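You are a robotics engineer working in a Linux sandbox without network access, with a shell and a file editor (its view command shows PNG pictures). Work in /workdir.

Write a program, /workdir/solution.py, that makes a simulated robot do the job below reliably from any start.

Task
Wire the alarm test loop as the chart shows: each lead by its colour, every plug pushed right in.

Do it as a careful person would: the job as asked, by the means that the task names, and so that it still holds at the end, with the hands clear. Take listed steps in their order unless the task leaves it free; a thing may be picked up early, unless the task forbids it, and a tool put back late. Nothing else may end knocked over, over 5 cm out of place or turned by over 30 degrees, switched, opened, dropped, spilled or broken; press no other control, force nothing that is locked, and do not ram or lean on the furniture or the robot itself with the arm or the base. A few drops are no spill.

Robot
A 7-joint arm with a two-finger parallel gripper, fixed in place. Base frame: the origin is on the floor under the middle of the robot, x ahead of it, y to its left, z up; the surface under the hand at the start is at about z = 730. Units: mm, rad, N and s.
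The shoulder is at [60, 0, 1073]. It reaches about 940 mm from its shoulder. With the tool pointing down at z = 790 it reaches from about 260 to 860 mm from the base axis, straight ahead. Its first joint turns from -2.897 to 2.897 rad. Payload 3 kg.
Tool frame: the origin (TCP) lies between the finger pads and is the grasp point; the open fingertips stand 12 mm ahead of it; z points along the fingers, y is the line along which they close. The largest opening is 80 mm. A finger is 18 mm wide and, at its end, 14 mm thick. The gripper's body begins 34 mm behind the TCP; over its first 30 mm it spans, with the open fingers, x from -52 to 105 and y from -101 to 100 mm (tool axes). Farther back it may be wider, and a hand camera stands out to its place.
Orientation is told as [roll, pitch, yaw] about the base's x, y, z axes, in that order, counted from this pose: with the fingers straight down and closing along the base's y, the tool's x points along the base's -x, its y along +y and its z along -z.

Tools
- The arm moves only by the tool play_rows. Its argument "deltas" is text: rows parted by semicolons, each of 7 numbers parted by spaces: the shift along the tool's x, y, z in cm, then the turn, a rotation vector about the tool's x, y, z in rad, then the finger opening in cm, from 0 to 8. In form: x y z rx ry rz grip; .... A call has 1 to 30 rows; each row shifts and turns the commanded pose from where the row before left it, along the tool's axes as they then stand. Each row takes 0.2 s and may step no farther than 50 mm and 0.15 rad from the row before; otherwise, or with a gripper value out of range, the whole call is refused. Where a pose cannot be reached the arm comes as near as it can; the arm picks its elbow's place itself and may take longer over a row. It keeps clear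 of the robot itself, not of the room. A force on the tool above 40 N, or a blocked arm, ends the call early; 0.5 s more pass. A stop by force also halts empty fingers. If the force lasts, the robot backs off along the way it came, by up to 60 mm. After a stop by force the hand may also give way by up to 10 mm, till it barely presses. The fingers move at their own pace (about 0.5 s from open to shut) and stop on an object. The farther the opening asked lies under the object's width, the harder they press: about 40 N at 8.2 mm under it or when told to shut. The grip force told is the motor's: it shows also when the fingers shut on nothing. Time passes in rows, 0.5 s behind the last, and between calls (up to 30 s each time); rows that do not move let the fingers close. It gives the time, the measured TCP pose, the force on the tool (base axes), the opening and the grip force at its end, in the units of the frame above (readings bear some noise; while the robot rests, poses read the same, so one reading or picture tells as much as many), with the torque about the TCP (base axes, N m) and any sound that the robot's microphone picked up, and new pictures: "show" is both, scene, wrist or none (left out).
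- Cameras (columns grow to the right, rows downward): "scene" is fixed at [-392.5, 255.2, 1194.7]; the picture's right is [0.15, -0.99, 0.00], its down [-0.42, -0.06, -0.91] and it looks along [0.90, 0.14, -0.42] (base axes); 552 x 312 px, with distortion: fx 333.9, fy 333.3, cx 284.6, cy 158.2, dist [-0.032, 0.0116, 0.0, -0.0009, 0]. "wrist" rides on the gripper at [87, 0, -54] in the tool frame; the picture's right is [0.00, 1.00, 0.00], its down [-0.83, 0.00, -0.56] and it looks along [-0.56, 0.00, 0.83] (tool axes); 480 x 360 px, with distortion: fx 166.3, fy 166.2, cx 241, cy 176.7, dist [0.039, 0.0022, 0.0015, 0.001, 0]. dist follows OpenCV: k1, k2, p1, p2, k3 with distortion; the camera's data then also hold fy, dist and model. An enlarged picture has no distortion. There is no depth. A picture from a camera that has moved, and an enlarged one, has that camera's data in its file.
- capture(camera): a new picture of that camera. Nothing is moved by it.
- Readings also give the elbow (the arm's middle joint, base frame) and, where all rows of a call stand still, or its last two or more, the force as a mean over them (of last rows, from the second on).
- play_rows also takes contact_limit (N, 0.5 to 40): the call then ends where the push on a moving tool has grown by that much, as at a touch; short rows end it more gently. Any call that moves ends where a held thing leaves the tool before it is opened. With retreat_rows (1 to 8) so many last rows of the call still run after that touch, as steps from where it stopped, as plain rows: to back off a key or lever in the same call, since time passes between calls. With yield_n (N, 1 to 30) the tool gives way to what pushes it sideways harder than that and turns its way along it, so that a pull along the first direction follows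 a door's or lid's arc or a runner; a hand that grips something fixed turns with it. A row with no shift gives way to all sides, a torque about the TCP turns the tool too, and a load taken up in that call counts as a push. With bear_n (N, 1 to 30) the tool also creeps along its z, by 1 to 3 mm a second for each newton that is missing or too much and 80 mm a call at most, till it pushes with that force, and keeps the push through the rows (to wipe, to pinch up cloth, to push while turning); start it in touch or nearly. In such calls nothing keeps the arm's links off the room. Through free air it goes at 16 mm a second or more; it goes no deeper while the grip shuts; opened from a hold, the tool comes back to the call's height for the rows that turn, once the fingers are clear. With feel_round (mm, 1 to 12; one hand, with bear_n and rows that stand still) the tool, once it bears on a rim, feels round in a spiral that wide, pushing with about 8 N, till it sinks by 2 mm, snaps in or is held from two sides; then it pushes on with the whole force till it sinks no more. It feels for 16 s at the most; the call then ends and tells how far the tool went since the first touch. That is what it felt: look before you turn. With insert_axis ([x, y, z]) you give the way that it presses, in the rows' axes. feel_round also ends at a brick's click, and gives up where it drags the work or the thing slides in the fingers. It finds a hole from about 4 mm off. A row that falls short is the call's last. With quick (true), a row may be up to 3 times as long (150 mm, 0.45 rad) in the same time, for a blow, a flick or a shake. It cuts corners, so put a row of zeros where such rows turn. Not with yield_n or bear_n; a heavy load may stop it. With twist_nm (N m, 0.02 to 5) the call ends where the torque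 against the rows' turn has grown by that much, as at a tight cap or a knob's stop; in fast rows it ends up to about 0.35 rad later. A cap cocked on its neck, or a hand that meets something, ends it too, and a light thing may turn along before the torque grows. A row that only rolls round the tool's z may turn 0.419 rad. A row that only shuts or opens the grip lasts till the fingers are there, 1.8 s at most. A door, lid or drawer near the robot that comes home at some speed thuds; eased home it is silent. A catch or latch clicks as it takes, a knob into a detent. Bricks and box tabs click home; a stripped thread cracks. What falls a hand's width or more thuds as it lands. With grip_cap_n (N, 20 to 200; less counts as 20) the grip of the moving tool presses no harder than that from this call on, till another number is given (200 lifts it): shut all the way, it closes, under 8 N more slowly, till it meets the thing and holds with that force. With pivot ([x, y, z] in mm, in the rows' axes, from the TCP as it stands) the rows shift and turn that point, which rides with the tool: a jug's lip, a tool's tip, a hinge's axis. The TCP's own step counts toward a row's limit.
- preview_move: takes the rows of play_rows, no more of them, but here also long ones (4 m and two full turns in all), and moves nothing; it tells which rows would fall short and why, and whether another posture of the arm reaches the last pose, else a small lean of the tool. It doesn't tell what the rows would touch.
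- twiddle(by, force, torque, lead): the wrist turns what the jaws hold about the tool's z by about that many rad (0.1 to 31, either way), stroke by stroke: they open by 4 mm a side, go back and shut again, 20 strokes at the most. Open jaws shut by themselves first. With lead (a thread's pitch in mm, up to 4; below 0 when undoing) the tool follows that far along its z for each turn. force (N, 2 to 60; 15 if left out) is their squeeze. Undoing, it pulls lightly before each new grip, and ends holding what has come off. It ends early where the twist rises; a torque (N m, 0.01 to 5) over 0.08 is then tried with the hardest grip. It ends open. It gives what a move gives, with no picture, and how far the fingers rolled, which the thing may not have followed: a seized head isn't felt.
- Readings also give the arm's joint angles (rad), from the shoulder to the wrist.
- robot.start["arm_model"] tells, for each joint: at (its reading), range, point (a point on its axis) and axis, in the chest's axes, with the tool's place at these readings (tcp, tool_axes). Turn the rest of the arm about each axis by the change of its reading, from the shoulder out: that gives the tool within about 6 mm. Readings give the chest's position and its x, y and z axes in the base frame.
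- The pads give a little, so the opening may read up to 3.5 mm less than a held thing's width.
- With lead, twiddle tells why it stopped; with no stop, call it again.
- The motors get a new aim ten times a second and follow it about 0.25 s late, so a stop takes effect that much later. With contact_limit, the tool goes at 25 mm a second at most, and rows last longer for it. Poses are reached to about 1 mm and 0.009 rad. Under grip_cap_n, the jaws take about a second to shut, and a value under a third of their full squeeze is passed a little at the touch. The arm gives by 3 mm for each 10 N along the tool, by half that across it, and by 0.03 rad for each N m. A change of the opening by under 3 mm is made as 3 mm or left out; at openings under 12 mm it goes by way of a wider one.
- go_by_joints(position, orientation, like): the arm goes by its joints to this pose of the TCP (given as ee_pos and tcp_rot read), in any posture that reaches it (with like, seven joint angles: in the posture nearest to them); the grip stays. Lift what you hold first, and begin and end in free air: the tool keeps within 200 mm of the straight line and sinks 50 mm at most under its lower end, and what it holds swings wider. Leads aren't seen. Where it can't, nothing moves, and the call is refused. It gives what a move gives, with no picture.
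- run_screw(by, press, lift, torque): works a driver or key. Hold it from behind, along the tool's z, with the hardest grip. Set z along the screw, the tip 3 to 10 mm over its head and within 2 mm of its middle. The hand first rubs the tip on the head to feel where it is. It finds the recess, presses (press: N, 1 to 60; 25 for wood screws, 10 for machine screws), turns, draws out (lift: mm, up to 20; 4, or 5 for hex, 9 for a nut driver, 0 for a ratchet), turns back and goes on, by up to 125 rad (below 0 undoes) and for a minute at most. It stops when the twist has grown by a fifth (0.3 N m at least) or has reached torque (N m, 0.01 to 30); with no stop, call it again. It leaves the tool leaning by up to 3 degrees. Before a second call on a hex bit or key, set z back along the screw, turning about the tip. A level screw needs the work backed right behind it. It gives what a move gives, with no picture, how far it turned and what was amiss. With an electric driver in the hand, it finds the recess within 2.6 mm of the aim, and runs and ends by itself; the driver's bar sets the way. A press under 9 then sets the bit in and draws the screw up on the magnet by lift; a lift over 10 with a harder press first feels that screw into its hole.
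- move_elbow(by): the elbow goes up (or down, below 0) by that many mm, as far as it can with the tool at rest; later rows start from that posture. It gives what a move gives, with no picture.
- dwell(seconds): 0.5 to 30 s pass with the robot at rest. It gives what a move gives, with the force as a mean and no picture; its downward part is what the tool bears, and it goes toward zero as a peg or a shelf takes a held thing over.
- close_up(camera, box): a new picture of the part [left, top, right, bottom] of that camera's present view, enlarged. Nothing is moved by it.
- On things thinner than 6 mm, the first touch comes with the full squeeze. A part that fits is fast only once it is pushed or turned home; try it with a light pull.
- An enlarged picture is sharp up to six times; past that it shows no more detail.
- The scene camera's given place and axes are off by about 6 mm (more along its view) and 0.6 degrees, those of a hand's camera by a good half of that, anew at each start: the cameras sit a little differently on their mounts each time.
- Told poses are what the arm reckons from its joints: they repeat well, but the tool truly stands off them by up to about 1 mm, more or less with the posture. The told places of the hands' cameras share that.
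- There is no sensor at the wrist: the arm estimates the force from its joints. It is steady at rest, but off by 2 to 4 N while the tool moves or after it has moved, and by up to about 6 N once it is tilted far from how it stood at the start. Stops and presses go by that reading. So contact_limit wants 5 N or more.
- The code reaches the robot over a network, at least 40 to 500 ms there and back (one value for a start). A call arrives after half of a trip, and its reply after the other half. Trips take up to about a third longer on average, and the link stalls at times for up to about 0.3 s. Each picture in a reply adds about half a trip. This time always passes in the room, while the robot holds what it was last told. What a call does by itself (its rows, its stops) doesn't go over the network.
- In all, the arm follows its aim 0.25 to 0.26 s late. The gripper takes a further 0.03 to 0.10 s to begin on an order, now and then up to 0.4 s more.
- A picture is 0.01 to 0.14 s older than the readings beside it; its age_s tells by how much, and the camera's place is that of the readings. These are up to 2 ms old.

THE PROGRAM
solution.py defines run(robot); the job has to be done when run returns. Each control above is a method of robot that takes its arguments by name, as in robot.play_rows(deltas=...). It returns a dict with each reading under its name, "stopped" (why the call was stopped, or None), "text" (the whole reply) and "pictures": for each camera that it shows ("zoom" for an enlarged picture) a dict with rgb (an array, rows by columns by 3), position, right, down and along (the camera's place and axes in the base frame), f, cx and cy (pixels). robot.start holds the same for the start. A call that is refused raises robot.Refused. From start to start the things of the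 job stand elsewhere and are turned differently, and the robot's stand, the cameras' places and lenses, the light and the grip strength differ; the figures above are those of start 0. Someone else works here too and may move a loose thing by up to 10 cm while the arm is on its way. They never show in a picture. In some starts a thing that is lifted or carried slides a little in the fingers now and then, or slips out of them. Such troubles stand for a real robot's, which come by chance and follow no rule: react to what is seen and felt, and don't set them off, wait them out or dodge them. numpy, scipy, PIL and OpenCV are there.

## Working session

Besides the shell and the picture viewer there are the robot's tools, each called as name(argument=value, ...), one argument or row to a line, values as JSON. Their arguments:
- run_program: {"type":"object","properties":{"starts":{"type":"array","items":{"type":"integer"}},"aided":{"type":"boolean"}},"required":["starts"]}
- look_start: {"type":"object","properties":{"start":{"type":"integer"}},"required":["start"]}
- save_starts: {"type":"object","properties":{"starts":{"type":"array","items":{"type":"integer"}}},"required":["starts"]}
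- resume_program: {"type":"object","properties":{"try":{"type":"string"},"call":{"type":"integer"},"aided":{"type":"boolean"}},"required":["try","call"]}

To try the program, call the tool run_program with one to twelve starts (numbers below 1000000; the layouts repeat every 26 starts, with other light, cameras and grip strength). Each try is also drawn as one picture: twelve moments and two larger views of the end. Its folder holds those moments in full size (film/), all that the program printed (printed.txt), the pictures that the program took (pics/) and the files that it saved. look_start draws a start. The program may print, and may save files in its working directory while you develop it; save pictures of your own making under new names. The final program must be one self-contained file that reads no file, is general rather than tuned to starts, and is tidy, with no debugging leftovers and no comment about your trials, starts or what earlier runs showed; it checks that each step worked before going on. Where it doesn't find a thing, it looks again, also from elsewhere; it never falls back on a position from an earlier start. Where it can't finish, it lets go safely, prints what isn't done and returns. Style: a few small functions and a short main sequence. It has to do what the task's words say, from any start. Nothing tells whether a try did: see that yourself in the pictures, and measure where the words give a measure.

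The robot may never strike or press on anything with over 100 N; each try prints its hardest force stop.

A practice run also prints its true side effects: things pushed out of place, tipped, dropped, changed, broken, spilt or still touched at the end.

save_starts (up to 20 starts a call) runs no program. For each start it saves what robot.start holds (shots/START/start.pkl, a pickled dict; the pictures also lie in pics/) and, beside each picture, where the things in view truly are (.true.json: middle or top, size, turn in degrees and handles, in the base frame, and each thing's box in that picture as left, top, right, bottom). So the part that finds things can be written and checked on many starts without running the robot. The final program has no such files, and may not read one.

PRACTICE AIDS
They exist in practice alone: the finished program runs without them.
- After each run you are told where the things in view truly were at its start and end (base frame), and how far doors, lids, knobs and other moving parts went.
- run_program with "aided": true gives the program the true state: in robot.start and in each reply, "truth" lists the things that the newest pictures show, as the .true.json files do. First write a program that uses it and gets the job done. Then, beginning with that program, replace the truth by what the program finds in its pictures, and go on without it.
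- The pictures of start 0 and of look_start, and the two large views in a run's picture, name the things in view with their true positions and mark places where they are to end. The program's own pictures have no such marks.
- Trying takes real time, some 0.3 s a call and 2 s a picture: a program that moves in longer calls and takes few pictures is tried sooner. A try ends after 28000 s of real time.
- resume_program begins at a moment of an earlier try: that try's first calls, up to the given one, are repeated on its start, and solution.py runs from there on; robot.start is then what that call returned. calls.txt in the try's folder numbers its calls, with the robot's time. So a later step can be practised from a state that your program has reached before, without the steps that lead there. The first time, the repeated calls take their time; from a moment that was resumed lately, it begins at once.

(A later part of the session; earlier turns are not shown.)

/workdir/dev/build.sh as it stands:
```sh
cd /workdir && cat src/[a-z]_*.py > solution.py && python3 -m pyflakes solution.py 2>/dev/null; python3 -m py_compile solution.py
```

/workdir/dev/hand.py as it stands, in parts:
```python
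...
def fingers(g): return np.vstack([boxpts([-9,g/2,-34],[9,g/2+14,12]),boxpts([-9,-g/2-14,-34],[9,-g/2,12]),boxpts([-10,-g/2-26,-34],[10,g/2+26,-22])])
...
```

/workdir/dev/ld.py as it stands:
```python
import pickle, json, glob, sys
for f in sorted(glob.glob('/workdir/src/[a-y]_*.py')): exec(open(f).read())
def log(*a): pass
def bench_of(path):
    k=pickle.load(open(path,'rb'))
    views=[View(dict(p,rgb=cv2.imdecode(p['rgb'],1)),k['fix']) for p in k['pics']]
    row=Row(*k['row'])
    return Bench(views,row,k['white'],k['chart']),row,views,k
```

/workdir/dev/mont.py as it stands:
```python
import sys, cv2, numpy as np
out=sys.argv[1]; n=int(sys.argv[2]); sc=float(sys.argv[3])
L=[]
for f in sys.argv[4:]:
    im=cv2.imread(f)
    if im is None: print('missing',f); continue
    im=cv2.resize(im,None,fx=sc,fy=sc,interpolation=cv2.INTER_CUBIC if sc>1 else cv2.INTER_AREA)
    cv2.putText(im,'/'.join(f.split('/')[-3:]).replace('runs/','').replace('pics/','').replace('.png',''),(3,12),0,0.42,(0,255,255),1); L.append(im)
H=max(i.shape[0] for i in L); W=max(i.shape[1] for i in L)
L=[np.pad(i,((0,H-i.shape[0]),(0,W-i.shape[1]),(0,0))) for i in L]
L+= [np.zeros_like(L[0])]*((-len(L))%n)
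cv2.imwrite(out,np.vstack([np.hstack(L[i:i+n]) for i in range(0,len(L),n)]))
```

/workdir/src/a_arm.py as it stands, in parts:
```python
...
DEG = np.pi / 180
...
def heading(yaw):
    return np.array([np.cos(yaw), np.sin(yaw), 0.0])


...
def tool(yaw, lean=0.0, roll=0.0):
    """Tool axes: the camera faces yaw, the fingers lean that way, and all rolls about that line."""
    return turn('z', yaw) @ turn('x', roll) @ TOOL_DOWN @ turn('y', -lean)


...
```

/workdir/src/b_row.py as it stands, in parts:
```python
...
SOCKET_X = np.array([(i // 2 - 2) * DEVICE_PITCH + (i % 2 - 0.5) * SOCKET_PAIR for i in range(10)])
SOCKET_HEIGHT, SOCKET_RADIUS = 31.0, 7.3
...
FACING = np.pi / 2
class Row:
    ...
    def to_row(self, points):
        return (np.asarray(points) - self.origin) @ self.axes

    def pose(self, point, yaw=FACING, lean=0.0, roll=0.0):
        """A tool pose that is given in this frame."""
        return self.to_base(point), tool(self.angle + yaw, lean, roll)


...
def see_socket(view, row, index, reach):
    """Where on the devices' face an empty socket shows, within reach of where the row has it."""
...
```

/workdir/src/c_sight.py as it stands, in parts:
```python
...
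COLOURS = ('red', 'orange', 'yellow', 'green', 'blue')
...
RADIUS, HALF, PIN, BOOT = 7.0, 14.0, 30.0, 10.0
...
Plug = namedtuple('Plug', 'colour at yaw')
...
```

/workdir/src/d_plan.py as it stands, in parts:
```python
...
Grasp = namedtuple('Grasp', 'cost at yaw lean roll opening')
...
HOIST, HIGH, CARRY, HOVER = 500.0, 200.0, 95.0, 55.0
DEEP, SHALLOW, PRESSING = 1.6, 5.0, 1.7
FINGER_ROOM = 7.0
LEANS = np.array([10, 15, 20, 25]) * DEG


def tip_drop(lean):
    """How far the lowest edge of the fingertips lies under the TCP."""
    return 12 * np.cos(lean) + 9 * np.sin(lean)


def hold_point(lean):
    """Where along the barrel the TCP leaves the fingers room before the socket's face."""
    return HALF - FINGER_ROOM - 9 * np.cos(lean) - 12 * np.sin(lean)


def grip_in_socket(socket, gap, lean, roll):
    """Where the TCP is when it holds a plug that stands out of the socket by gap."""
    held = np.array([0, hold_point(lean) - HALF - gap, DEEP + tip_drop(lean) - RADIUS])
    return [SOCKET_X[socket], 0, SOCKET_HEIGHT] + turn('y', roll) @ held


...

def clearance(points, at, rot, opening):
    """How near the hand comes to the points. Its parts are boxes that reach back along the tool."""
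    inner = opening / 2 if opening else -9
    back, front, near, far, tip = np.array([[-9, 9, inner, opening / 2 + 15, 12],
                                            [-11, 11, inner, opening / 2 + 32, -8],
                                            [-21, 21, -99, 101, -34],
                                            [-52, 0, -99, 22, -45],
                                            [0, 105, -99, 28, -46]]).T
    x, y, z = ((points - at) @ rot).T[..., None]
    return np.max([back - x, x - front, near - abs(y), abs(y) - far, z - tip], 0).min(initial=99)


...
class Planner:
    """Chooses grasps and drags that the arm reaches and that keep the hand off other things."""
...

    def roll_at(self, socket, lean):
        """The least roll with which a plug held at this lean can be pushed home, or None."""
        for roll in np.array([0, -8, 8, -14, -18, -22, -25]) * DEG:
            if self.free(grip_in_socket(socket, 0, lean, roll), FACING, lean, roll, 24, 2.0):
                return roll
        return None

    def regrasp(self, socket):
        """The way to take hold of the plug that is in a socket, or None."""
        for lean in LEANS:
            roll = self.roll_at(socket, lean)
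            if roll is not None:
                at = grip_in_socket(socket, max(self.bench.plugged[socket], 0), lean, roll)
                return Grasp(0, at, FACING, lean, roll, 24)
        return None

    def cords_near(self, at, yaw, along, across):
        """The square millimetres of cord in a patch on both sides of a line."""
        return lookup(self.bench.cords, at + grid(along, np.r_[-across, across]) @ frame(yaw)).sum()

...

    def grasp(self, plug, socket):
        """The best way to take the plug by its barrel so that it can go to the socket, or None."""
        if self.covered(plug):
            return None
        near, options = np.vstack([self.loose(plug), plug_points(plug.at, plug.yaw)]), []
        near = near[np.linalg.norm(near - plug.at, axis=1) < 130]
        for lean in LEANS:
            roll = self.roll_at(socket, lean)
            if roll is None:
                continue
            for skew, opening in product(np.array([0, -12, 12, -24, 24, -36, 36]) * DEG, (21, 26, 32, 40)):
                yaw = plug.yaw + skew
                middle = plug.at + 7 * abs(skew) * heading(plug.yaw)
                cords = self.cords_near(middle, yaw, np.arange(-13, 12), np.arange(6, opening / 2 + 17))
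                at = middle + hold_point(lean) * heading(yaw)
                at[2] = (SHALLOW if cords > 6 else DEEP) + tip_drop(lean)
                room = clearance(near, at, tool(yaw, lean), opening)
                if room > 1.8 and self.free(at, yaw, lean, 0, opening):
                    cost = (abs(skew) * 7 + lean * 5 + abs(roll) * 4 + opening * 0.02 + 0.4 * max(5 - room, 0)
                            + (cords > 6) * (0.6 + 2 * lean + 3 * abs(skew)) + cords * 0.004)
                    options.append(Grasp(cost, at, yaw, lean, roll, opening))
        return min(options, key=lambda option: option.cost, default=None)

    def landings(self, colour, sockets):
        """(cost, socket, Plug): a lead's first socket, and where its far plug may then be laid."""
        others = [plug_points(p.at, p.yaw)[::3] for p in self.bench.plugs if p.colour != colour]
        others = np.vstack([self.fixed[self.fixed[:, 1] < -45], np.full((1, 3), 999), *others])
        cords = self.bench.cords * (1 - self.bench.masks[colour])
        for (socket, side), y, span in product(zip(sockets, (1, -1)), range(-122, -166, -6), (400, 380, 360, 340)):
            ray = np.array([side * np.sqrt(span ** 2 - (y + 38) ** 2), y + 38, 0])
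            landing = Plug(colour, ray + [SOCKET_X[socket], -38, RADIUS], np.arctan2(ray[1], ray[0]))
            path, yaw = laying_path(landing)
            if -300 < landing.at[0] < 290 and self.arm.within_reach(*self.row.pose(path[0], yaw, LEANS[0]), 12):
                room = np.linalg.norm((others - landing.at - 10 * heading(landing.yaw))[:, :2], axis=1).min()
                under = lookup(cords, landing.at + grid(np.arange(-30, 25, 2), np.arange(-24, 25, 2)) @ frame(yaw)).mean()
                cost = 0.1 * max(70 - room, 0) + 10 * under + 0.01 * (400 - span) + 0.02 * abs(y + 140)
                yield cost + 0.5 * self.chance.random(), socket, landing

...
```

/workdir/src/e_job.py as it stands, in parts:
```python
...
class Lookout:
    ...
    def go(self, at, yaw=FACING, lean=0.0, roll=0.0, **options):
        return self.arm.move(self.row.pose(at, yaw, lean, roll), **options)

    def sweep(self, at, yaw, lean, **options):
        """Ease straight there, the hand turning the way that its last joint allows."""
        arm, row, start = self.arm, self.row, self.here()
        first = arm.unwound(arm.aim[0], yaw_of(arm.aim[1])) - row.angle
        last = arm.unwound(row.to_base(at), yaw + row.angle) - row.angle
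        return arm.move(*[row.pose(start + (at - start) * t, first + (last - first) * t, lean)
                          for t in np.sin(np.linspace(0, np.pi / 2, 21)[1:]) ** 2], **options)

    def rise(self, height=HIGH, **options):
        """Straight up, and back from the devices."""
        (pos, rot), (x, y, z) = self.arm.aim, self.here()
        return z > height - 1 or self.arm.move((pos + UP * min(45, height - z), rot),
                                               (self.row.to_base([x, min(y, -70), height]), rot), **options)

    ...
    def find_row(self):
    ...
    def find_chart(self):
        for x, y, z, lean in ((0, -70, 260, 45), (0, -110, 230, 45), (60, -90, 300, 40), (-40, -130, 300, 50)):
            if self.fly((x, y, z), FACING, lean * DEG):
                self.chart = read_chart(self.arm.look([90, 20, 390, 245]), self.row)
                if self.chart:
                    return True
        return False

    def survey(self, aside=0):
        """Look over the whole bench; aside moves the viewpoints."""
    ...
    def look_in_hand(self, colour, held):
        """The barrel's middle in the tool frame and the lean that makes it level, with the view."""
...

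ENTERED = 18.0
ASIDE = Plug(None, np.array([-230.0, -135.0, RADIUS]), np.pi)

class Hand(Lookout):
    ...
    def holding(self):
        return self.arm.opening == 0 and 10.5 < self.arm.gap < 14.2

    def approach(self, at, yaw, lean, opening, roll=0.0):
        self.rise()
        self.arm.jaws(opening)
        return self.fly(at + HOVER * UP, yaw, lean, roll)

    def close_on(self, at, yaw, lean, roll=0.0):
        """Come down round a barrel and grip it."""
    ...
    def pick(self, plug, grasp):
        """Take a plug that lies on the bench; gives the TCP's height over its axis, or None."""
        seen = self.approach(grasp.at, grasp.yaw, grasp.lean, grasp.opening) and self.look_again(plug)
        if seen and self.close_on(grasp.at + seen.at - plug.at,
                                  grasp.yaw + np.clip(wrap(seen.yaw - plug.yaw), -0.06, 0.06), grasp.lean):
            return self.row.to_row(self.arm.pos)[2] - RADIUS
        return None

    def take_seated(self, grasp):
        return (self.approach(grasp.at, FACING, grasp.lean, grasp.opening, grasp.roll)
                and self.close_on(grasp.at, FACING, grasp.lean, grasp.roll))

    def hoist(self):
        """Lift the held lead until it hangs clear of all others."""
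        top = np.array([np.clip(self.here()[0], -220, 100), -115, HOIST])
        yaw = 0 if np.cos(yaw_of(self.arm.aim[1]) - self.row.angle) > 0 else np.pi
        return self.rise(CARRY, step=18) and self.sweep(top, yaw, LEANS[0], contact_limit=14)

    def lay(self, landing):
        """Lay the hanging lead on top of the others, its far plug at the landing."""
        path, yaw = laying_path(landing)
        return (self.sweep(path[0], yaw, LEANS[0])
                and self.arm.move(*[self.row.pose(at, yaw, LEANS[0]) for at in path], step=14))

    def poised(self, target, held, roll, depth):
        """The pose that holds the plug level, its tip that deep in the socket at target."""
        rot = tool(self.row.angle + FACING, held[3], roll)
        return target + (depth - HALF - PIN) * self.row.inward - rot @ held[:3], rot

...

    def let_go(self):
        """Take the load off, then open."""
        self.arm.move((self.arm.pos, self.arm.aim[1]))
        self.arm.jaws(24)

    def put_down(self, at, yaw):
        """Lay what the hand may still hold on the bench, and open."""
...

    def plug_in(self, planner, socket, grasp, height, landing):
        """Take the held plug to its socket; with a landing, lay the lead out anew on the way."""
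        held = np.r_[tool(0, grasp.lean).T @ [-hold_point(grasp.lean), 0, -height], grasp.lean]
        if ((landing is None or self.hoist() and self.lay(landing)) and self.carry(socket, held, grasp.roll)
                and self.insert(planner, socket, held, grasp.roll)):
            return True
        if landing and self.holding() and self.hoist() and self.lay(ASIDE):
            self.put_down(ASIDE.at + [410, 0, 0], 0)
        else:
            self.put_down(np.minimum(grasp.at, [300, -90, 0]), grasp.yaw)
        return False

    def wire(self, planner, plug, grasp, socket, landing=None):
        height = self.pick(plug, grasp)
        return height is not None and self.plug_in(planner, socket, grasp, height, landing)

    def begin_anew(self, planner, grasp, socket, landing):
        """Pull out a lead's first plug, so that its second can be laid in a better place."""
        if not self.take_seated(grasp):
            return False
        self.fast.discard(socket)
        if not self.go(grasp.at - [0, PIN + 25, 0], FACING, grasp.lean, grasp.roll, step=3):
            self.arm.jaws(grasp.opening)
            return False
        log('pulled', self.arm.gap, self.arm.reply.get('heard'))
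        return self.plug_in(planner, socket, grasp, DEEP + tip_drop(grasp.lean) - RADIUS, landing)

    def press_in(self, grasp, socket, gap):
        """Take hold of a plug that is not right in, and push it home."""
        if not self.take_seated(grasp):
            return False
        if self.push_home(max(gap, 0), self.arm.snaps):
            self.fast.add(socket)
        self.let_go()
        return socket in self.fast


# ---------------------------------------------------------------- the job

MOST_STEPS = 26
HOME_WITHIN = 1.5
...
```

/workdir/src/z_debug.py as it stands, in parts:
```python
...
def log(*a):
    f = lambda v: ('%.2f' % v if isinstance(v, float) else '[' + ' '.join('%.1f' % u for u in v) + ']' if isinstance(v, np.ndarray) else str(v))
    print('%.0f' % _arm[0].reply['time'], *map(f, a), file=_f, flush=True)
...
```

```bash
cd /workdir && cat > dev/t_droop.py <<'E'
import glob,re,sys
for d in sorted(glob.glob('runs/%s_start*'%sys.argv[1])):
    cur=None; out=[]
    for l in open(d+'/log.txt'):
        if ' #' in l[:8]: cur=l.strip(); first=True
        if 'gap ' in l and cur: g=l.split()[-1]
        if 'in hand' in l and first and 'WIRE' in cur:
            first=False
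            n=[float(x) for x in re.findall(r'-?\d+\.?\d*',l)]
            w=re.sub(r'[][]','',cur).split()
            hoisted=len(w)>14
            if hoisted: out.append('%s s%s l%.0f %s sk%.0f g%s: %+.0f x%+.0f z%+.0f'%(w[3][:2],w[13],n[8],w[8],(float(w[9])-float(w[6])+180)%360-180,g[:4],n[4]-n[8],n[1]-n[5],n[3]-n[7]))
    print(d[5:]); print('   '+'\n   '.join(' | '.join(out[i:i+3]) for i in range(0,len(out),3)))
E
python3 dev/t_droop.py 020; python3 - <<'E'
import json,glob,collections
c=collections.Counter()
for f in glob.glob('/workdir/runs/01[2-9]_start*/log.txt')+glob.glob('/workdir/runs/01[2-9]_start*/printed.txt')+glob.glob('/workdir/runs/020_start*/log.txt'):
    for l in open(f):
        if ' row [' in l or l.startswith('row'):
            import re
            n=re.findall(r'-?\d+\.?\d*',l.split('row')[1]); c[(round(float(n[0]),-1),round(float(n[1]),-1))]+=1; break
print(c)
E
```

```text
020_start12
   gr s6 l10 z18 sk-0 g12.3: -9 x-2 z+2 | bl s8 l15 z16 sk-0 g12.8: -5 x-1 z-1 | gr s6 l10 z15 sk0 g13.0: -8 x+7 z-13
   re s0 l10 z15 sk0 g12.6: -2 x-0 z+1 | or s9 l20 z19 sk0 g12.4: -1 x-0 z-1 | ye s1 l10 z15 sk-0 g12.6: -2 x-2 z+1
   gr s6 l10 z15 sk0 g12.8: -2 x-1 z+2
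020_start15
   re s0 l10 z18 sk0 g12.5: -14 x-0 z-1 | bl s8 l15 z16 sk-24 g12.9: -1 x+2 z-1 | or s9 l20 z16 sk0 g12.5: -1 x+1 z+1
   ye s1 l10 z15 sk0 g12.5: -2 x-0 z+1 | re s0 l10 z15 sk-0 g12.5: -1 x+0 z-0 | gr s6 l10 z15 sk0 g12.5: -2 x-3 z+3
020_start17
   or s9 l25 z16 sk-36 g13.3: -0 x+0 z-0 | ye s1 l10 z15 sk0 g13.0: -2 x-1 z+0 | re s0 l10 z18 sk36 g12.7: -7 x+0 z+2
   gr s6 l10 z18 sk0 g12.4: -3 x-3 z+3 | bl s8 l15 z16 sk0 g13.0: -9 x+1 z+1
020_start18
   or s9 l25 z16 sk-0 g12.6: -1 x+1 z-1 | re s0 l10 z15 sk-0 g13.0: -2 x-2 z+1 | ye s1 l10 z15 sk0 g13.0: -3 x-0 z+0
   gr s6 l10 z15 sk-0 g12.6: -2 x-3 z+2 | bl s8 l15 z16 sk0 g12.6: -1 x-0 z-0
020_start19
   or s9 l20 z19 sk-0 g12.7: -9 x-14 z+1 | ye s1 l10 z15 sk-0 g12.5: -4 x-4 z+2 | re s0 l10 z15 sk0 g12.7: -1 x-1 z-1
   bl s8 l15 z16 sk0 g12.7: -2 x-4 z+2 | gr s6 l10 z15 sk-0 g12.7: -3 x-2 z+1
020_start21
   ye s1 l10 z15 sk0 g13.0: -1 x-2 z+0 | gr s6 l10 z15 sk0 g13.0: -3 x-4 z+3
020_start22
   or s9 l20 z19 sk-0 g12.0: -1 x-1 z+0 | ye s1 l10 z15 sk-0 g12.5: -1 x+3 z-1 | bl s8 l15 z16 sk0 g12.5: -8 x+1 z-2
   re s0 l10 z15 sk-36 g12.8: -2 x+6 z-1 | gr s6 l10 z15 sk0 g12.8: +1 x-2 z+2 | bl s8 l15 z16 sk-0 g12.5: -3 x+1 z-1
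020_start23
   re s0 l10 z18 sk-0 g12.7: -7 x-3 z+3 | ye s1 l10 z15 sk0 g13.0: -9 x-2 z+1 | bl s8 l15 z16 sk0 g13.0: -12 x-4 z+2
   bl s8 l15 z16 sk0 g13.0: -4 x-2 z+2 | or s9 l20 z16 sk36 g13.0: -1 x-7 z+3 | gr s6 l10 z18 sk0 g12.7: -24 x-5 z+2
   gr s6 l10 z15 sk0 g13.0: -3 x-2 z+2
020_start3
   re s0 l10 z18 sk0 g12.8: -3 x-1 z+1 | ye s1 l10 z15 sk-0 g12.8: -1 x+1 z-0 | or s9 l20 z16 sk-0 g12.8: +1 x+3 z-1
   bl s8 l15 z16 sk-0 g12.9: -1 x+1 z-0 | gr s6 l10 z15 sk0 g12.8: +0 x-0 z+1
020_start8
   re s0 l10 z15 sk-0 g12.5: -3 x-2 z-0 | or s9 l15 z16 sk0 g12.8: -6 x-1 z+1 | ye s1 l10 z15 sk0 g12.8: -4 x-1 z+1
   bl s8 l15 z16 sk0 g12.5: -8 x-2 z+1 | bl s8 l15 z16 sk0 g12.8: -5 x-3 z+3 | or s9 l15 z16 sk0 g12.8: -6 x-1 z+0
   gr s6 l10 z15 sk0 g12.8: -1 x+0 z+1 | or s9 l15 z19 sk-0 g12.1: -6 x-3 z+2 | or s9 l15 z19 sk0 g12.5: -7 x-3 z+2
   or s9 l15 z16 sk0 g12.5: +7 x+5 z-4
Counter({(460.0, 520.0): 14, (410.0, 520.0): 5, (410.0, 570.0): 2, (360.0, 520.0): 1})
```

```bash
cd /workdir && grep -h " #" runs/020_start8/log.txt | cut -c1-130; python3 dev/mont.py dev/m.png 2 0.8 runs/020_start8/b0[6-9].png runs/020_start8/b1[0-7].png
```

```text
37 #0 WIRE red [-287.1 -109.5] -169.19 c1.4 z15 [-169.2 10.0 0.0] 26 0 red [71.1 -140.0] -15.57
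113 #1 WIRE red [80.7 -146.5] 2.60 c2.6 z18 [2.6 10.0 0.0] 26 5
163 #2 WIRE orange [304.0 -110.5] -10.85 c1.8 z16 [-10.8 15.0 0.0] 26 9 orange [-48.4 -146.0] -162.54
272 #3 WIRE yellow [320.7 -238.5] -2.92 c1.4 z15 [-2.9 10.0 0.0] 26 1 yellow [92.5 -122.0] -14.30
351 #4 WIRE yellow [119.0 -145.7] 3.47 c2.8 z18 [3.5 10.0 0.0] 26 2
402 #5 WIRE blue [-295.0 -198.0] -180.00 c1.8 z16 [-180.0 15.0 0.0] 26 8 blue [-78.8 -164.0] -158.25
475 #6 WIRE blue [259.0 -43.2] 98.56 c1.8 z16 [98.6 15.0 0.0] 26 8 blue [-78.8 -164.0] -158.25
557 #7 WIRE blue [-120.3 -154.4] -132.15 c3.5 z18 [-132.1 10.0 0.0] 26 7
607 #8 WIRE orange [185.5 -126.0] -4.94 c1.8 z16 [-4.9 15.0 0.0] 26 9 orange [-63.5 -164.0] -160.64
712 #9 WIRE green [297.5 -193.8] -4.71 c1.4 z15 [-4.7 10.0 0.0] 26 6 green [-279.4 -152.0] -163.44
791 #10 PRESS_IN c0.0 z39 [90.0 10.0 0.0] 24 6 0.40
822 #11 WIRE green [-263.0 -176.0] -180.00 c1.4 z15 [-180.0 10.0 0.0] 26 3
870 #12 WIRE orange [-216.8 -126.8] -176.86 c3.3 z19 [-176.9 15.0 0.0] 26 9 orange [-86.6 -158.0] -162.54
980 #13 WIRE orange [-248.7 -141.2] 150.48 c3.3 z19 [150.5 15.0 0.0] 26 9 orange [-86.6 -158.0] -162.54
1089 #14 WIRE orange [188.8 -135.5] -2.20 c1.8 z16 [-2.2 15.0 0.0] 26 9 orange [-90.1 -146.0] -164.34
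1163 #15 PRESS_IN c0.0 z40 [90.0 15.0 0.0] 24 9 -0.52
1192 #16 WIRE orange [-87.0 -135.0] -180.00 c2.9 z18 [-180.0 10.0 0.0] 26 4
1238 #17 END
```

View /workdir/dev/m.png

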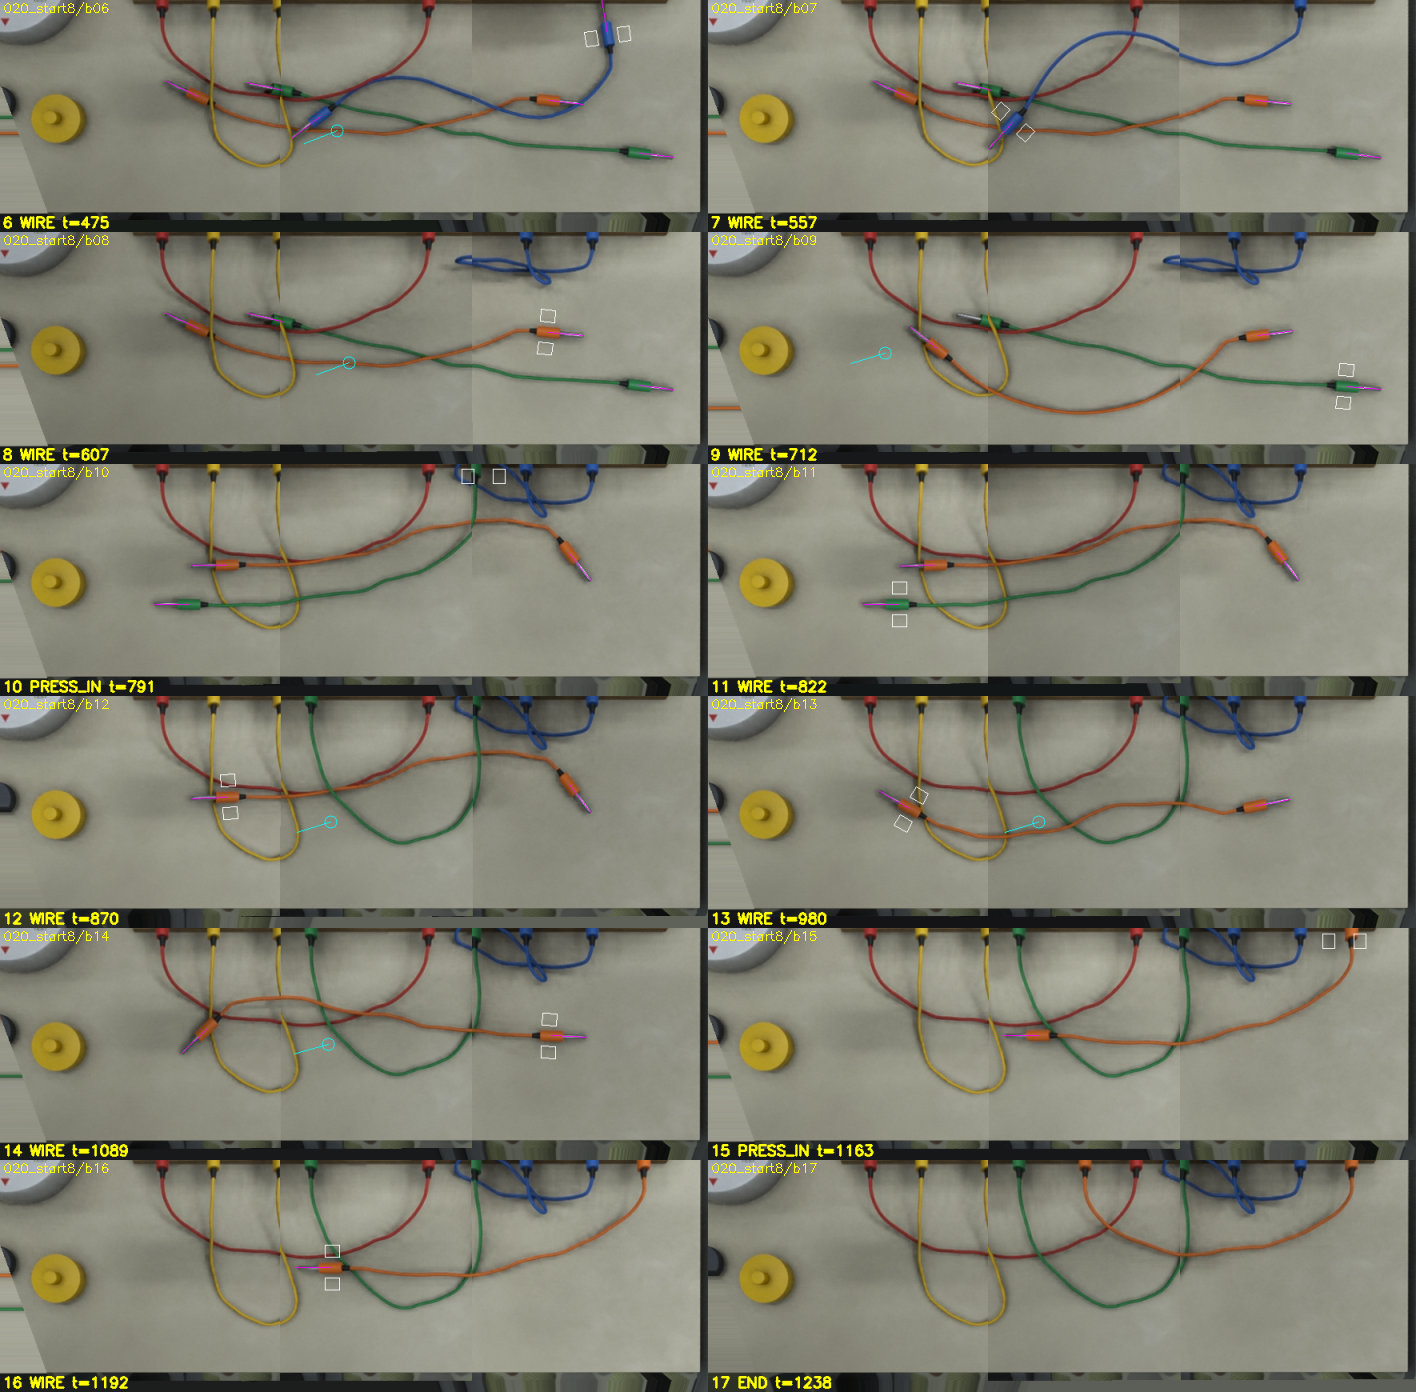

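```bash
cd /workdir && cat > dev/t_land.py <<'E'
import glob,re,sys,numpy as np
R=[]
for d in sorted(glob.glob('runs/%s_start*'%sys.argv[1])):
    L=[re.sub(r'[][]','',l).split() for l in open(d+'/log.txt') if ' #' in l[:8] and 'PRESS' not in l]
    for a,b in zip(L,L[1:]):
        if a[2]=='WIRE' and len(a)>14 and b[2]=='WIRE' and len(b)==14 and a[3]==b[3]:
            s=int(a[13]); X=(s//2-2)*133+(s%2-.5)*58
            p=np.array(a[15:18],float); q=np.array(b[4:7],float)
            R.append((s,np.hypot(p[0]-X,p[1]+38),p[1],*(q-p)[:2],(q[2]-p[2]+180)%360-180,np.hypot(q[0]-X,q[1]+38)))
for s in sorted(set(r[0] for r in R)):
    print('socket',s,' | '.join('%.0f y%.0f: %+.0f %+.0f %+.0f° ->%.0f'%r[1:] for r in sorted(R) if r[0]==s))
E
python3 dev/t_land.py 020
```

```text
socket 0 360 y-134: -4 -25 +28° ->364 | 380 y-152: +7 -11 +25° ->390 | 380 y-158: +4 -6 +24° ->386 | 380 y-140: -13 -19 +24° ->373 | 380 y-140: +10 -6 +18° ->391 | 380 y-140: +13 -10 -18° ->395 | 400 y-164: -16 -11 +23° ->388 | 400 y-122: -26 -5 +19° ->376 | 400 y-140: -14 -21 +15° ->393
socket 1 340 y-140: +14 -37 +21° ->366 | 340 y-140: +42 -24 +17° ->387 | 340 y-152: +45 -10 +17° ->385 | 340 y-164: +23 -13 +26° ->366 | 340 y-164: +34 -3 +22° ->373 | 340 y-164: +53 -9 +22° ->393 | 340 y-128: +24 -7 +28° ->365 | 340 y-122: +26 -24 +18° ->372 | 360 y-146: +20 -19 -9° ->385 | 360 y-122: +31 +13 +13° ->388
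socket 6 340 y-134: -25 +5 -27° ->363 | 400 y-146: +8 +13 -21° ->389 | 400 y-146: +25 -30 -19° ->385 | 400 y-152: +16 -24 -17° ->392 | 400 y-134: +15 -5 -26° ->386 | 400 y-134: +23 -47 -14° ->392 | 400 y-122: +16 -6 -26° ->386 | 400 y-140: +10 -0 -20° ->390 | 400 y-140: +15 -11 -3° ->389
socket 8 340 y-164: -42 +10 +26° ->376 | 340 y-164: -34 -34 -16° ->385 | 340 y-164: -24 -5 +15° ->364 | 340 y-164: -24 -3 -6° ->363 | 340 y-122: -33 -13 -23° ->375 | 360 y-146: -17 -10 +4° ->379 | 360 y-158: -16 -15 -47° ->380 | 380 y-152: +13 -11 +14° ->371 | 400 y-152: +10 -15 -26° ->395
socket 9 340 y-164: -46 -15 -22° ->388 | 360 y-140: -22 +15 -20° ->378 | 380 y-134: -7 -4 -19° ->388 | 380 y-134: -3 +4 -25° ->382 | 380 y-134: +6 -23 -19° ->381 | 400 y-146: +3 +11 -16° ->394 | 400 y-164: +8 +3 -18° ->392 | 400 y-164: +21 -0 -23° ->381 | 400 y-158: +20 -11 -17° ->385
```

```bash
cd /workdir && cp -r src dev/src_020 && python3 - <<'E'
import re
def sub(path, pairs):
    s=open(path).read()
    for a,b in pairs:
        assert s.count(a)==1,(path,a,s.count(a))
        s=s.replace(a,b)
    open(path,'w').write(s)
def between(path,a,b):
    s=open(path).read(); i=s.index(a); j=s.index(b,i) if b else len(s); return s[i:j]

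P='src/d_plan.py'
sub(P,[
("LEANS = np.array([10, 15, 20, 25]) * DEG\n","LEANS = np.array([10, 15, 20, 25]) * DEG\nROLLS = np.array([0, -8, 8, -14, -18, -22, -25]) * DEG\nDROOP = 9 * DEG\n"),
(between(P,'def grip_in_socket','def clearance'),'''def hold(lean, height=None):
    """A held plug: its barrel's middle in the tool frame, and the lean at which it is level."""
    height = DEEP + tip_drop(lean) - RADIUS if height is None else height
    return np.r_[tool(0, lean).T @ [-hold_point(lean), 0, -height], lean]


def tcp_at(socket, held, roll, depth):
    """Where the TCP is when the held plug's tip is that deep in the socket."""
    return [SOCKET_X[socket], depth - HALF - PIN, SOCKET_HEIGHT] - tool(FACING, held[3], roll) @ held[:3]


def laying_path(landing):
    """Where the hand goes to lay a hanging lead from the landing on, and the yaw that it keeps."""
    yaw = landing.yaw + np.pi
    steps = ((35, HOIST), (35, 465), (70, 435), (155, 380), (275, 265))
    return [landing.at * [1, 1, 0] + [0, 10, height] + along * heading(yaw) for along, height in steps], yaw


'''),
(between(P,'    def roll_at','    def cords_near'),'''    def roll_at(self, socket, held, depth=PIN, margin=2.0):
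        """The least roll with which the held plug can be pushed that deep into the socket, or None."""
        return next((roll for roll in ROLLS
                     if self.free(tcp_at(socket, held, roll, depth), FACING, held[3], roll, 24, margin)), None)

    def way_in(self, socket, held):
        """How deep the hand has room to push the plug as it now sits, and at what roll; or None."""
        rolls = ((depth, self.roll_at(socket, held, depth, 0.5)) for depth in (PIN, PIN - 3, PIN - 6))
        return next((way for way in rolls if way[1] is not None and held[3] < 35 * DEG), None)

    def regrasp(self, socket):
        """The way to take hold of the plug that is in a socket, or None."""
        for lean in LEANS[1:]:
            roll = self.roll_at(socket, hold(lean))
            if roll is not None:
                at = tcp_at(socket, hold(lean), roll, PIN - max(self.bench.plugged[socket], 0))
                return Grasp(0, at, FACING, lean, roll, 24)
        return None

'''),
('''    def grasp(self, plug, socket):
        """The best way to take the plug by its barrel so that it can go to the socket, or None."""''','''    def grasp(self, plug, socket, droop=0.0):
        """The best way to take the plug by its barrel so that it can go to the socket, or None.

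        A grasp is preferred that still serves if the plug droops that much in the fingers.
        """'''),
('''            roll = self.roll_at(socket, lean)
            if roll is None:
                continue
''','''            roll = self.roll_at(socket, hold(lean))
            if roll is None:
                continue
            risk = sum(self.way_in(socket, hold(lean) - [0, 0, 0, droop * share]) is None for share in (0.5, 1, 1.5))
'''),
("cost = (abs(skew) * 7 + lean * 5 + abs(roll) * 4 + opening * 0.02 + 0.4 * max(5 - room, 0)","cost = (abs(skew) * 7 + lean * 5 + abs(roll) * 4 + opening * 0.02 + 0.4 * max(5 - room, 0) + risk"),
("range(-122, -166, -6), (400, 380, 360, 340))","range(-128, -180, -6), (395, 370))"),
("if -300 < landing.at[0] < 290 and","if abs(landing.at[0]) < 300 and"),
("cost = 0.1 * max(70 - room, 0) + 10 * under + 0.01 * (400 - span) + 0.02 * abs(y + 140)","cost = 0.06 * max(70 - room, 0) + 0.4 * max(42 - room, 0) + 5 * under + 0.06 * (395 - span)"),
("yield cost + 0.5 * self.chance.random(), socket, landing","yield cost + 0.02 * abs(y + 150) + 0.4 * self.chance.random(), socket, landing"),
])

J='src/e_job.py'
sub(J,[
("ENTERED = 18.0\nASIDE = Plug(None, np.array([-230.0, -135.0, RADIUS]), np.pi)","ENTERED, STAYS = 18.0, 22.0\nPUSH, FIRM = 26.0, 15.0\nASIDE = Plug(None, np.array([-255.0, -145.0, RADIUS]), np.pi)"),
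(between(J,'    def poised','    def let_go'),'''    def poised(self, socket, held, roll, depth, offset=0.0):
        """The pose that holds the plug level, its tip that deep in the socket."""
        pos, rot = self.row.pose(tcp_at(socket, held, roll, depth), FACING, held[3], roll)
        return pos + offset, rot

    def depth(self, held):
        """How far the held plug's tip is behind the devices' face."""
        return self.row.to_row(self.arm.pos + self.arm.rot @ held[:3])[1] + HALF + PIN

    def carry(self, socket, held, roll):
        """Bring the held plug before the socket."""
        return (self.rise(CARRY, step=18)
                and self.sweep(np.r_[tcp_at(socket, held, roll, -40)[:2], CARRY], FACING, held[3], step=18)
                and self.arm.move(self.poised(socket, held, roll, -40), step=18) and self.holding())

    def insert(self, planner, socket, held):
        """Line the held plug up with the socket, push it in and let go."""
        arm, row = self.arm, self.row
        for _ in range(3):
            held, view = self.look_in_hand(self.chart[socket], held)
            way = held is not None and self.holding() and planner.way_in(socket, held)
            log('way', way)
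            if not way:
                return False
            deepest, roll = way
            seen = see_socket(view, row, socket, 4)
            poised = partial(self.poised, socket, held, roll, offset=0.0 if seen is None else seen - row.sockets[socket])
            if arm.move(poised(-40), poised(-7), step=12):
                unloaded = arm.force
                if self.enter(poised, held):
                    self.push_home(socket, deepest + 8 * (deepest == PIN) - self.depth(held), unloaded)
                    if socket in self.fast or self.depth(held) > STAYS:
                        self.let_go()
                        return True
            if not arm.move((arm.pos - 25 * row.inward, arm.aim[1]), poised(-40), step=10):
                return False
        return False

    def enter(self, poised, held):
        """Bring the pin well into the hole; feel for it if it meets the rim."""
        arm = self.arm
        arm.move(poised(ENTERED), step=1.6, contact_limit=16)
        log('entered', self.depth(held), arm.force)
        if self.depth(held) < 11 and arm.move(poised(min(self.depth(held), 0) - 1), step=3):
            arm.move(arm.aim, arm.aim, bear_n=10, feel_round=5, insert_axis=(arm.aim[1].T @ self.row.inward).tolist())
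            arm.aim = arm.pos, arm.rot
            log('felt', self.depth(held), arm.force, arm.reply.get('heard'))
        return self.depth(held) > 11 and self.holding()

    def push_home(self, socket, farthest, unloaded):
        """Push the held plug until it has snapped in, giving way sideways so that it does not wedge."""
        arm, inward = self.arm, self.row.inward
        snaps, gone, start = arm.snaps, [0.0], arm.pos
        while len(gone) < 6 or gone[-1] - gone[-6] > 0.5:
            force = arm.force - unloaded
            push = -force @ inward
            if arm.snaps > snaps and push > FIRM or gone[-1] > farthest - 0.5:
                break
            ahead = min((PUSH - push) / 3, 3, farthest - gone[-1] + 1)
            if not arm.move((arm.aim[0] + ahead * inward + 0.15 * (force + push * inward), arm.aim[1]), step=2):
                break
            gone.append((arm.pos - start) @ inward)
            log('  push', gone[-1], 'of', farthest, arm.force - unloaded, arm.reply.get('heard'))
        if arm.snaps > snaps:
            self.fast.add(socket)
        else: log('no snap')

'''),
("self.put_down(ASIDE.at + [410, 0, 0], 0)","self.put_down(ASIDE.at + [440, 0, 0], 0)"),
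(between(J,'    def plug_in','        if landing and self.holding'),'''    def plug_in(self, planner, socket, grasp, held, landing):
        """Take the held plug to its socket; with a landing, lay the lead out anew on the way."""
        if ((landing is None or self.hoist() and self.lay(landing)) and self.carry(socket, held, grasp.roll)
                and self.insert(planner, socket, held)):
            return True
'''),
(between(J,'    def wire','# ---------------------------------------------------------------- the job'),'''    def wire(self, planner, plug, grasp, socket, landing=None):
        held = self.pick(plug, grasp)
        return held is not None and self.plug_in(planner, socket, grasp, held, landing)

    def draw_back(self, grasp, socket, distance):
        """Take hold of the plug in a socket and pull it back."""
        if not (self.approach(grasp.at, FACING, grasp.lean, grasp.opening, grasp.roll)
                and self.close_on(grasp.at, FACING, grasp.lean, grasp.roll)):
            return False
        self.fast.discard(socket)
        if self.go(grasp.at - [0, distance, 0], FACING, grasp.lean, grasp.roll, step=3):
            return True
        self.let_go()
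        return False

    def begin_anew(self, planner, grasp, socket, landing):
        """Pull out a lead's first plug, so that its second can be laid in a better place."""
        return self.draw_back(grasp, socket, PIN + 25) and self.plug_in(planner, socket, grasp, hold(grasp.lean), landing)

    def press_in(self, grasp, socket, gap):
        """Draw a plug that is not right in part of the way out, and push it home."""
        if self.draw_back(grasp, socket, max(15 - gap, 0)):
            self.arm.move((self.arm.pos, self.arm.aim[1]))
            self.push_home(socket, max(gap, 15) + 8, self.arm.force)
            self.let_go()


'''),
('''    def take_seated(self, grasp):
        return (self.approach(grasp.at, FACING, grasp.lean, grasp.opening, grasp.roll)
                and self.close_on(grasp.at, FACING, grasp.lean, grasp.roll))

''',''),
("gives the TCP's height over its axis, or None.","gives how it is held, or None."),
("return self.row.to_row(self.arm.pos)[2] - RADIUS","return hold(grasp.lean, self.row.to_row(self.arm.pos)[2] - RADIUS)"),
(between(J,'MOST_STEPS = 26',None),'''MOST_STEPS = 40
HOME_WITHIN = 3.0


class Job(Hand):
    """Chooses the next move from what a survey shows."""

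    def __init__(self, robot):
        super().__init__(robot)
        self.chance = np.random.default_rng(0)
        self.tries = Counter()

    def undone(self, bench):
        """The sockets whose plug is not both seen and heard to be right in."""
        return [s for s in range(len(self.chart)) if bench.plugged.get(s, PIN) > HOME_WITHIN or s not in self.fast]

    def first_moves(self, planner, colour, sockets):
        """(cost, kind, move) for a loose lead. Those near the devices or the bench's edge come first."""
        plugs = [p for p in planner.bench.plugs if p.colour == colour]
        landings = list(planner.landings(colour, sockets))
        if not (plugs and landings):
            return
        cost, socket, landing = min(landings, key=lambda option: option[0])
        out = -np.array([p.at[1] for p in plugs])
        cost += min((out.mean() - 100) / 7, (250 - out.max()) / 12)
        grasps = [planner.grasp(plug, socket, DROOP) for plug in plugs]
        for plug, grasp in zip(plugs, grasps):
            if grasp:
                yield cost + grasp.cost, 'first', partial(self.wire, planner, plug, grasp, socket, landing)
            drag = (self.tries[colour, 'first'] > 1 or not any(grasps)) and planner.drag(plug)
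            if drag:
                yield cost + 4 + 0.3 * drag.cost, 'drag', partial(self.drag, drag)

    def second_moves(self, planner, colour, sockets):
        """(cost, kind, move) for a lead with one plug in; if it can be, it is finished at once."""
        taken, free = sorted(sockets, key=lambda s: s not in planner.bench.plugged)
        for plug in planner.bench.plugs:
            grasp = plug.colour == colour and planner.grasp(plug, free)
            if grasp:
                yield (grasp.cost - 25 + 5 * self.tries[colour, 'second'], 'second',
                       partial(self.wire, planner, plug, grasp, free))
        landings = [option for option in planner.landings(colour, sockets) if option[1] == taken]
        grasp = planner.regrasp(taken)
        if grasp and landings:
            cost, _, landing = min(landings, key=lambda option: option[0])
            yield cost + 6, 'anew', partial(self.begin_anew, planner, grasp, taken, landing)

    def pressing_moves(self, planner, sockets):
        """(cost, kind, move) for the plugs that are in these sockets, but not right in."""
        for socket in set(sockets) & set(self.undone(planner.bench)) & set(planner.bench.plugged):
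            grasp = planner.regrasp(socket)
            if grasp:
                yield (15 * self.tries[self.chart[socket], socket] - 40, socket,
                       partial(self.press_in, grasp, socket, max(planner.bench.plugged[socket], 0)))

    def step(self, bench):
        """Make the most promising move; False if the survey offers none."""
        planner, options = Planner(self.arm, self.row, bench, self.chance), []
        for colour in range(len(COLOURS)):
            sockets = [s for s, c in enumerate(self.chart) if c == colour]
            count = sum(s in bench.plugged for s in sockets)
            moves = list(self.pressing_moves(planner, sockets))
            if count < 2:
                moves += (self.second_moves if count else self.first_moves)(planner, colour, sockets)
            options += [(cost + self.tries[colour, kind] * self.chance.uniform(1, 4), (colour, kind), move)
                        for cost, kind, move in moves]
        if not options:
            return False
        _, key, move = min(options, key=lambda option: option[0])
        self.tries[key] += 1
        draw(bench, move)
        move()
        return True

    def work(self):
        """Do the job; gives what is left undone, in words."""
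        if not (self.find_row() and self.find_chart()):
            return ['the sockets or the chart could not be made out, so nothing is wired']
        bench = self.survey()
        for count in range(MOST_STEPS):
            if not self.undone(bench):
                break
            bench = self.survey(0 if self.step(bench) else (40, -30, 0, 20, -50, 0)[count % 6])
        draw(bench)
        return ['the %s plug for socket %d from the left is not right in' % (COLOURS[self.chart[s]], s + 1)
                for s in self.undone(bench)]


def run(robot):
    job = Job(robot)
    try:
        left = job.work()
    except robot.Refused as refusal:
        left = ['the wiring was broken off with %d of 10 plugs in (%s)' % (len(job.fast), refusal)]
        if job.row:
            job.put_down(np.array([0.0, -140.0, 0.0]), FACING)
            job.rise()
    for words in left:
        print('Not done: %s.' % words)
'''),
])
E
sh dev/build.sh; cat > dev/t_step.py <<'E'
exec(open('/workdir/dev/ld.py').read())
import time
class A(Arm):
    def __init__(s): s.shoulder=np.array([60,0,1073.])
def draw(b,move):
    print('  ',move.func.__name__,*[(COLOURS[a.colour],a.at[:2].round(0).tolist()) if isinstance(a,Plug) else (round(a.cost,1),round(a.lean/DEG)) if isinstance(a,(Grasp,Drag)) else a for a in move.args if not isinstance(a,Planner)])
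    raise StopIteration
for f in sys.argv[1:]:
    bench,row,views,k=bench_of(f)
    j=Job.__new__(Job); j.arm=A(); j.row=row; j.chart=k['chart']; j.fast=set(bench.plugged); j.chance=np.random.default_rng(0); j.tries=Counter()
    t=time.time(); print(f[5:],end='')
    try: print(j.step(bench))
    except StopIteration: pass
E
python3 dev/t_step.py runs/020_start21/s0[02567].pkl runs/020_start8/s0[0259].pkl runs/020_start22/s0[1369].pkl runs/020_start22/s12.pkl
```

```text
020_start21/s00.pkl   drag (np.float64(9.6), 22)
020_start21/s02.pkl   wire ('red', [-267.0, -130.0]) (np.float64(1.4), 10) 0 ('red', [88.0, -134.0])
020_start21/s05.pkl   wire ('red', [168.0, -103.0]) (np.float64(1.4), 10) 0 ('red', [51.0, -170.0])
020_start21/s06.pkl   wire ('red', [172.0, -112.0]) (np.float64(1.4), 10) 0 ('red', [48.0, -176.0])
020_start21/s07.pkl   wire ('red', [168.0, -122.0]) (np.float64(1.4), 10) 0 ('red', [48.0, -176.0])
020_start8/s00.pkl   wire ('red', [-287.0, -109.0]) (np.float64(1.4), 10) 0 ('red', [88.0, -134.0])
020_start8/s02.pkl   wire ('orange', [304.0, -111.0]) (np.float64(3.3), 20) 9 ('orange', [-81.0, -158.0])
020_start8/s05.pkl   wire ('orange', [185.0, -126.0]) (np.float64(2.7), 25) 9 ('orange', [-77.0, -170.0])
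020_start8/s09.pkl   wire ('green', [298.0, -194.0]) (np.float64(1.4), 10) 6 ('green', [-270.0, -164.0])
020_start22/s01.pkl   wire ('orange', [-121.0, -115.0]) (np.float64(6.5), 25) 9 ('orange', [-79.0, -164.0])
020_start22/s03.pkl   wire ('yellow', [292.0, -196.0]) (np.float64(1.4), 10) 1 ('yellow', [111.0, -164.0])
020_start22/s06.pkl   wire ('red', [-307.0, -95.0]) (np.float64(6.7), 10) 0 ('red', [83.0, -152.0])
020_start22/s09.pkl   wire ('green', [-254.0, -140.0]) (np.float64(1.4), 10) 6 ('green', [-281.0, -128.0])
020_start22/s12.pkl   press_in (0, 15) 8 13.077506256103518
```

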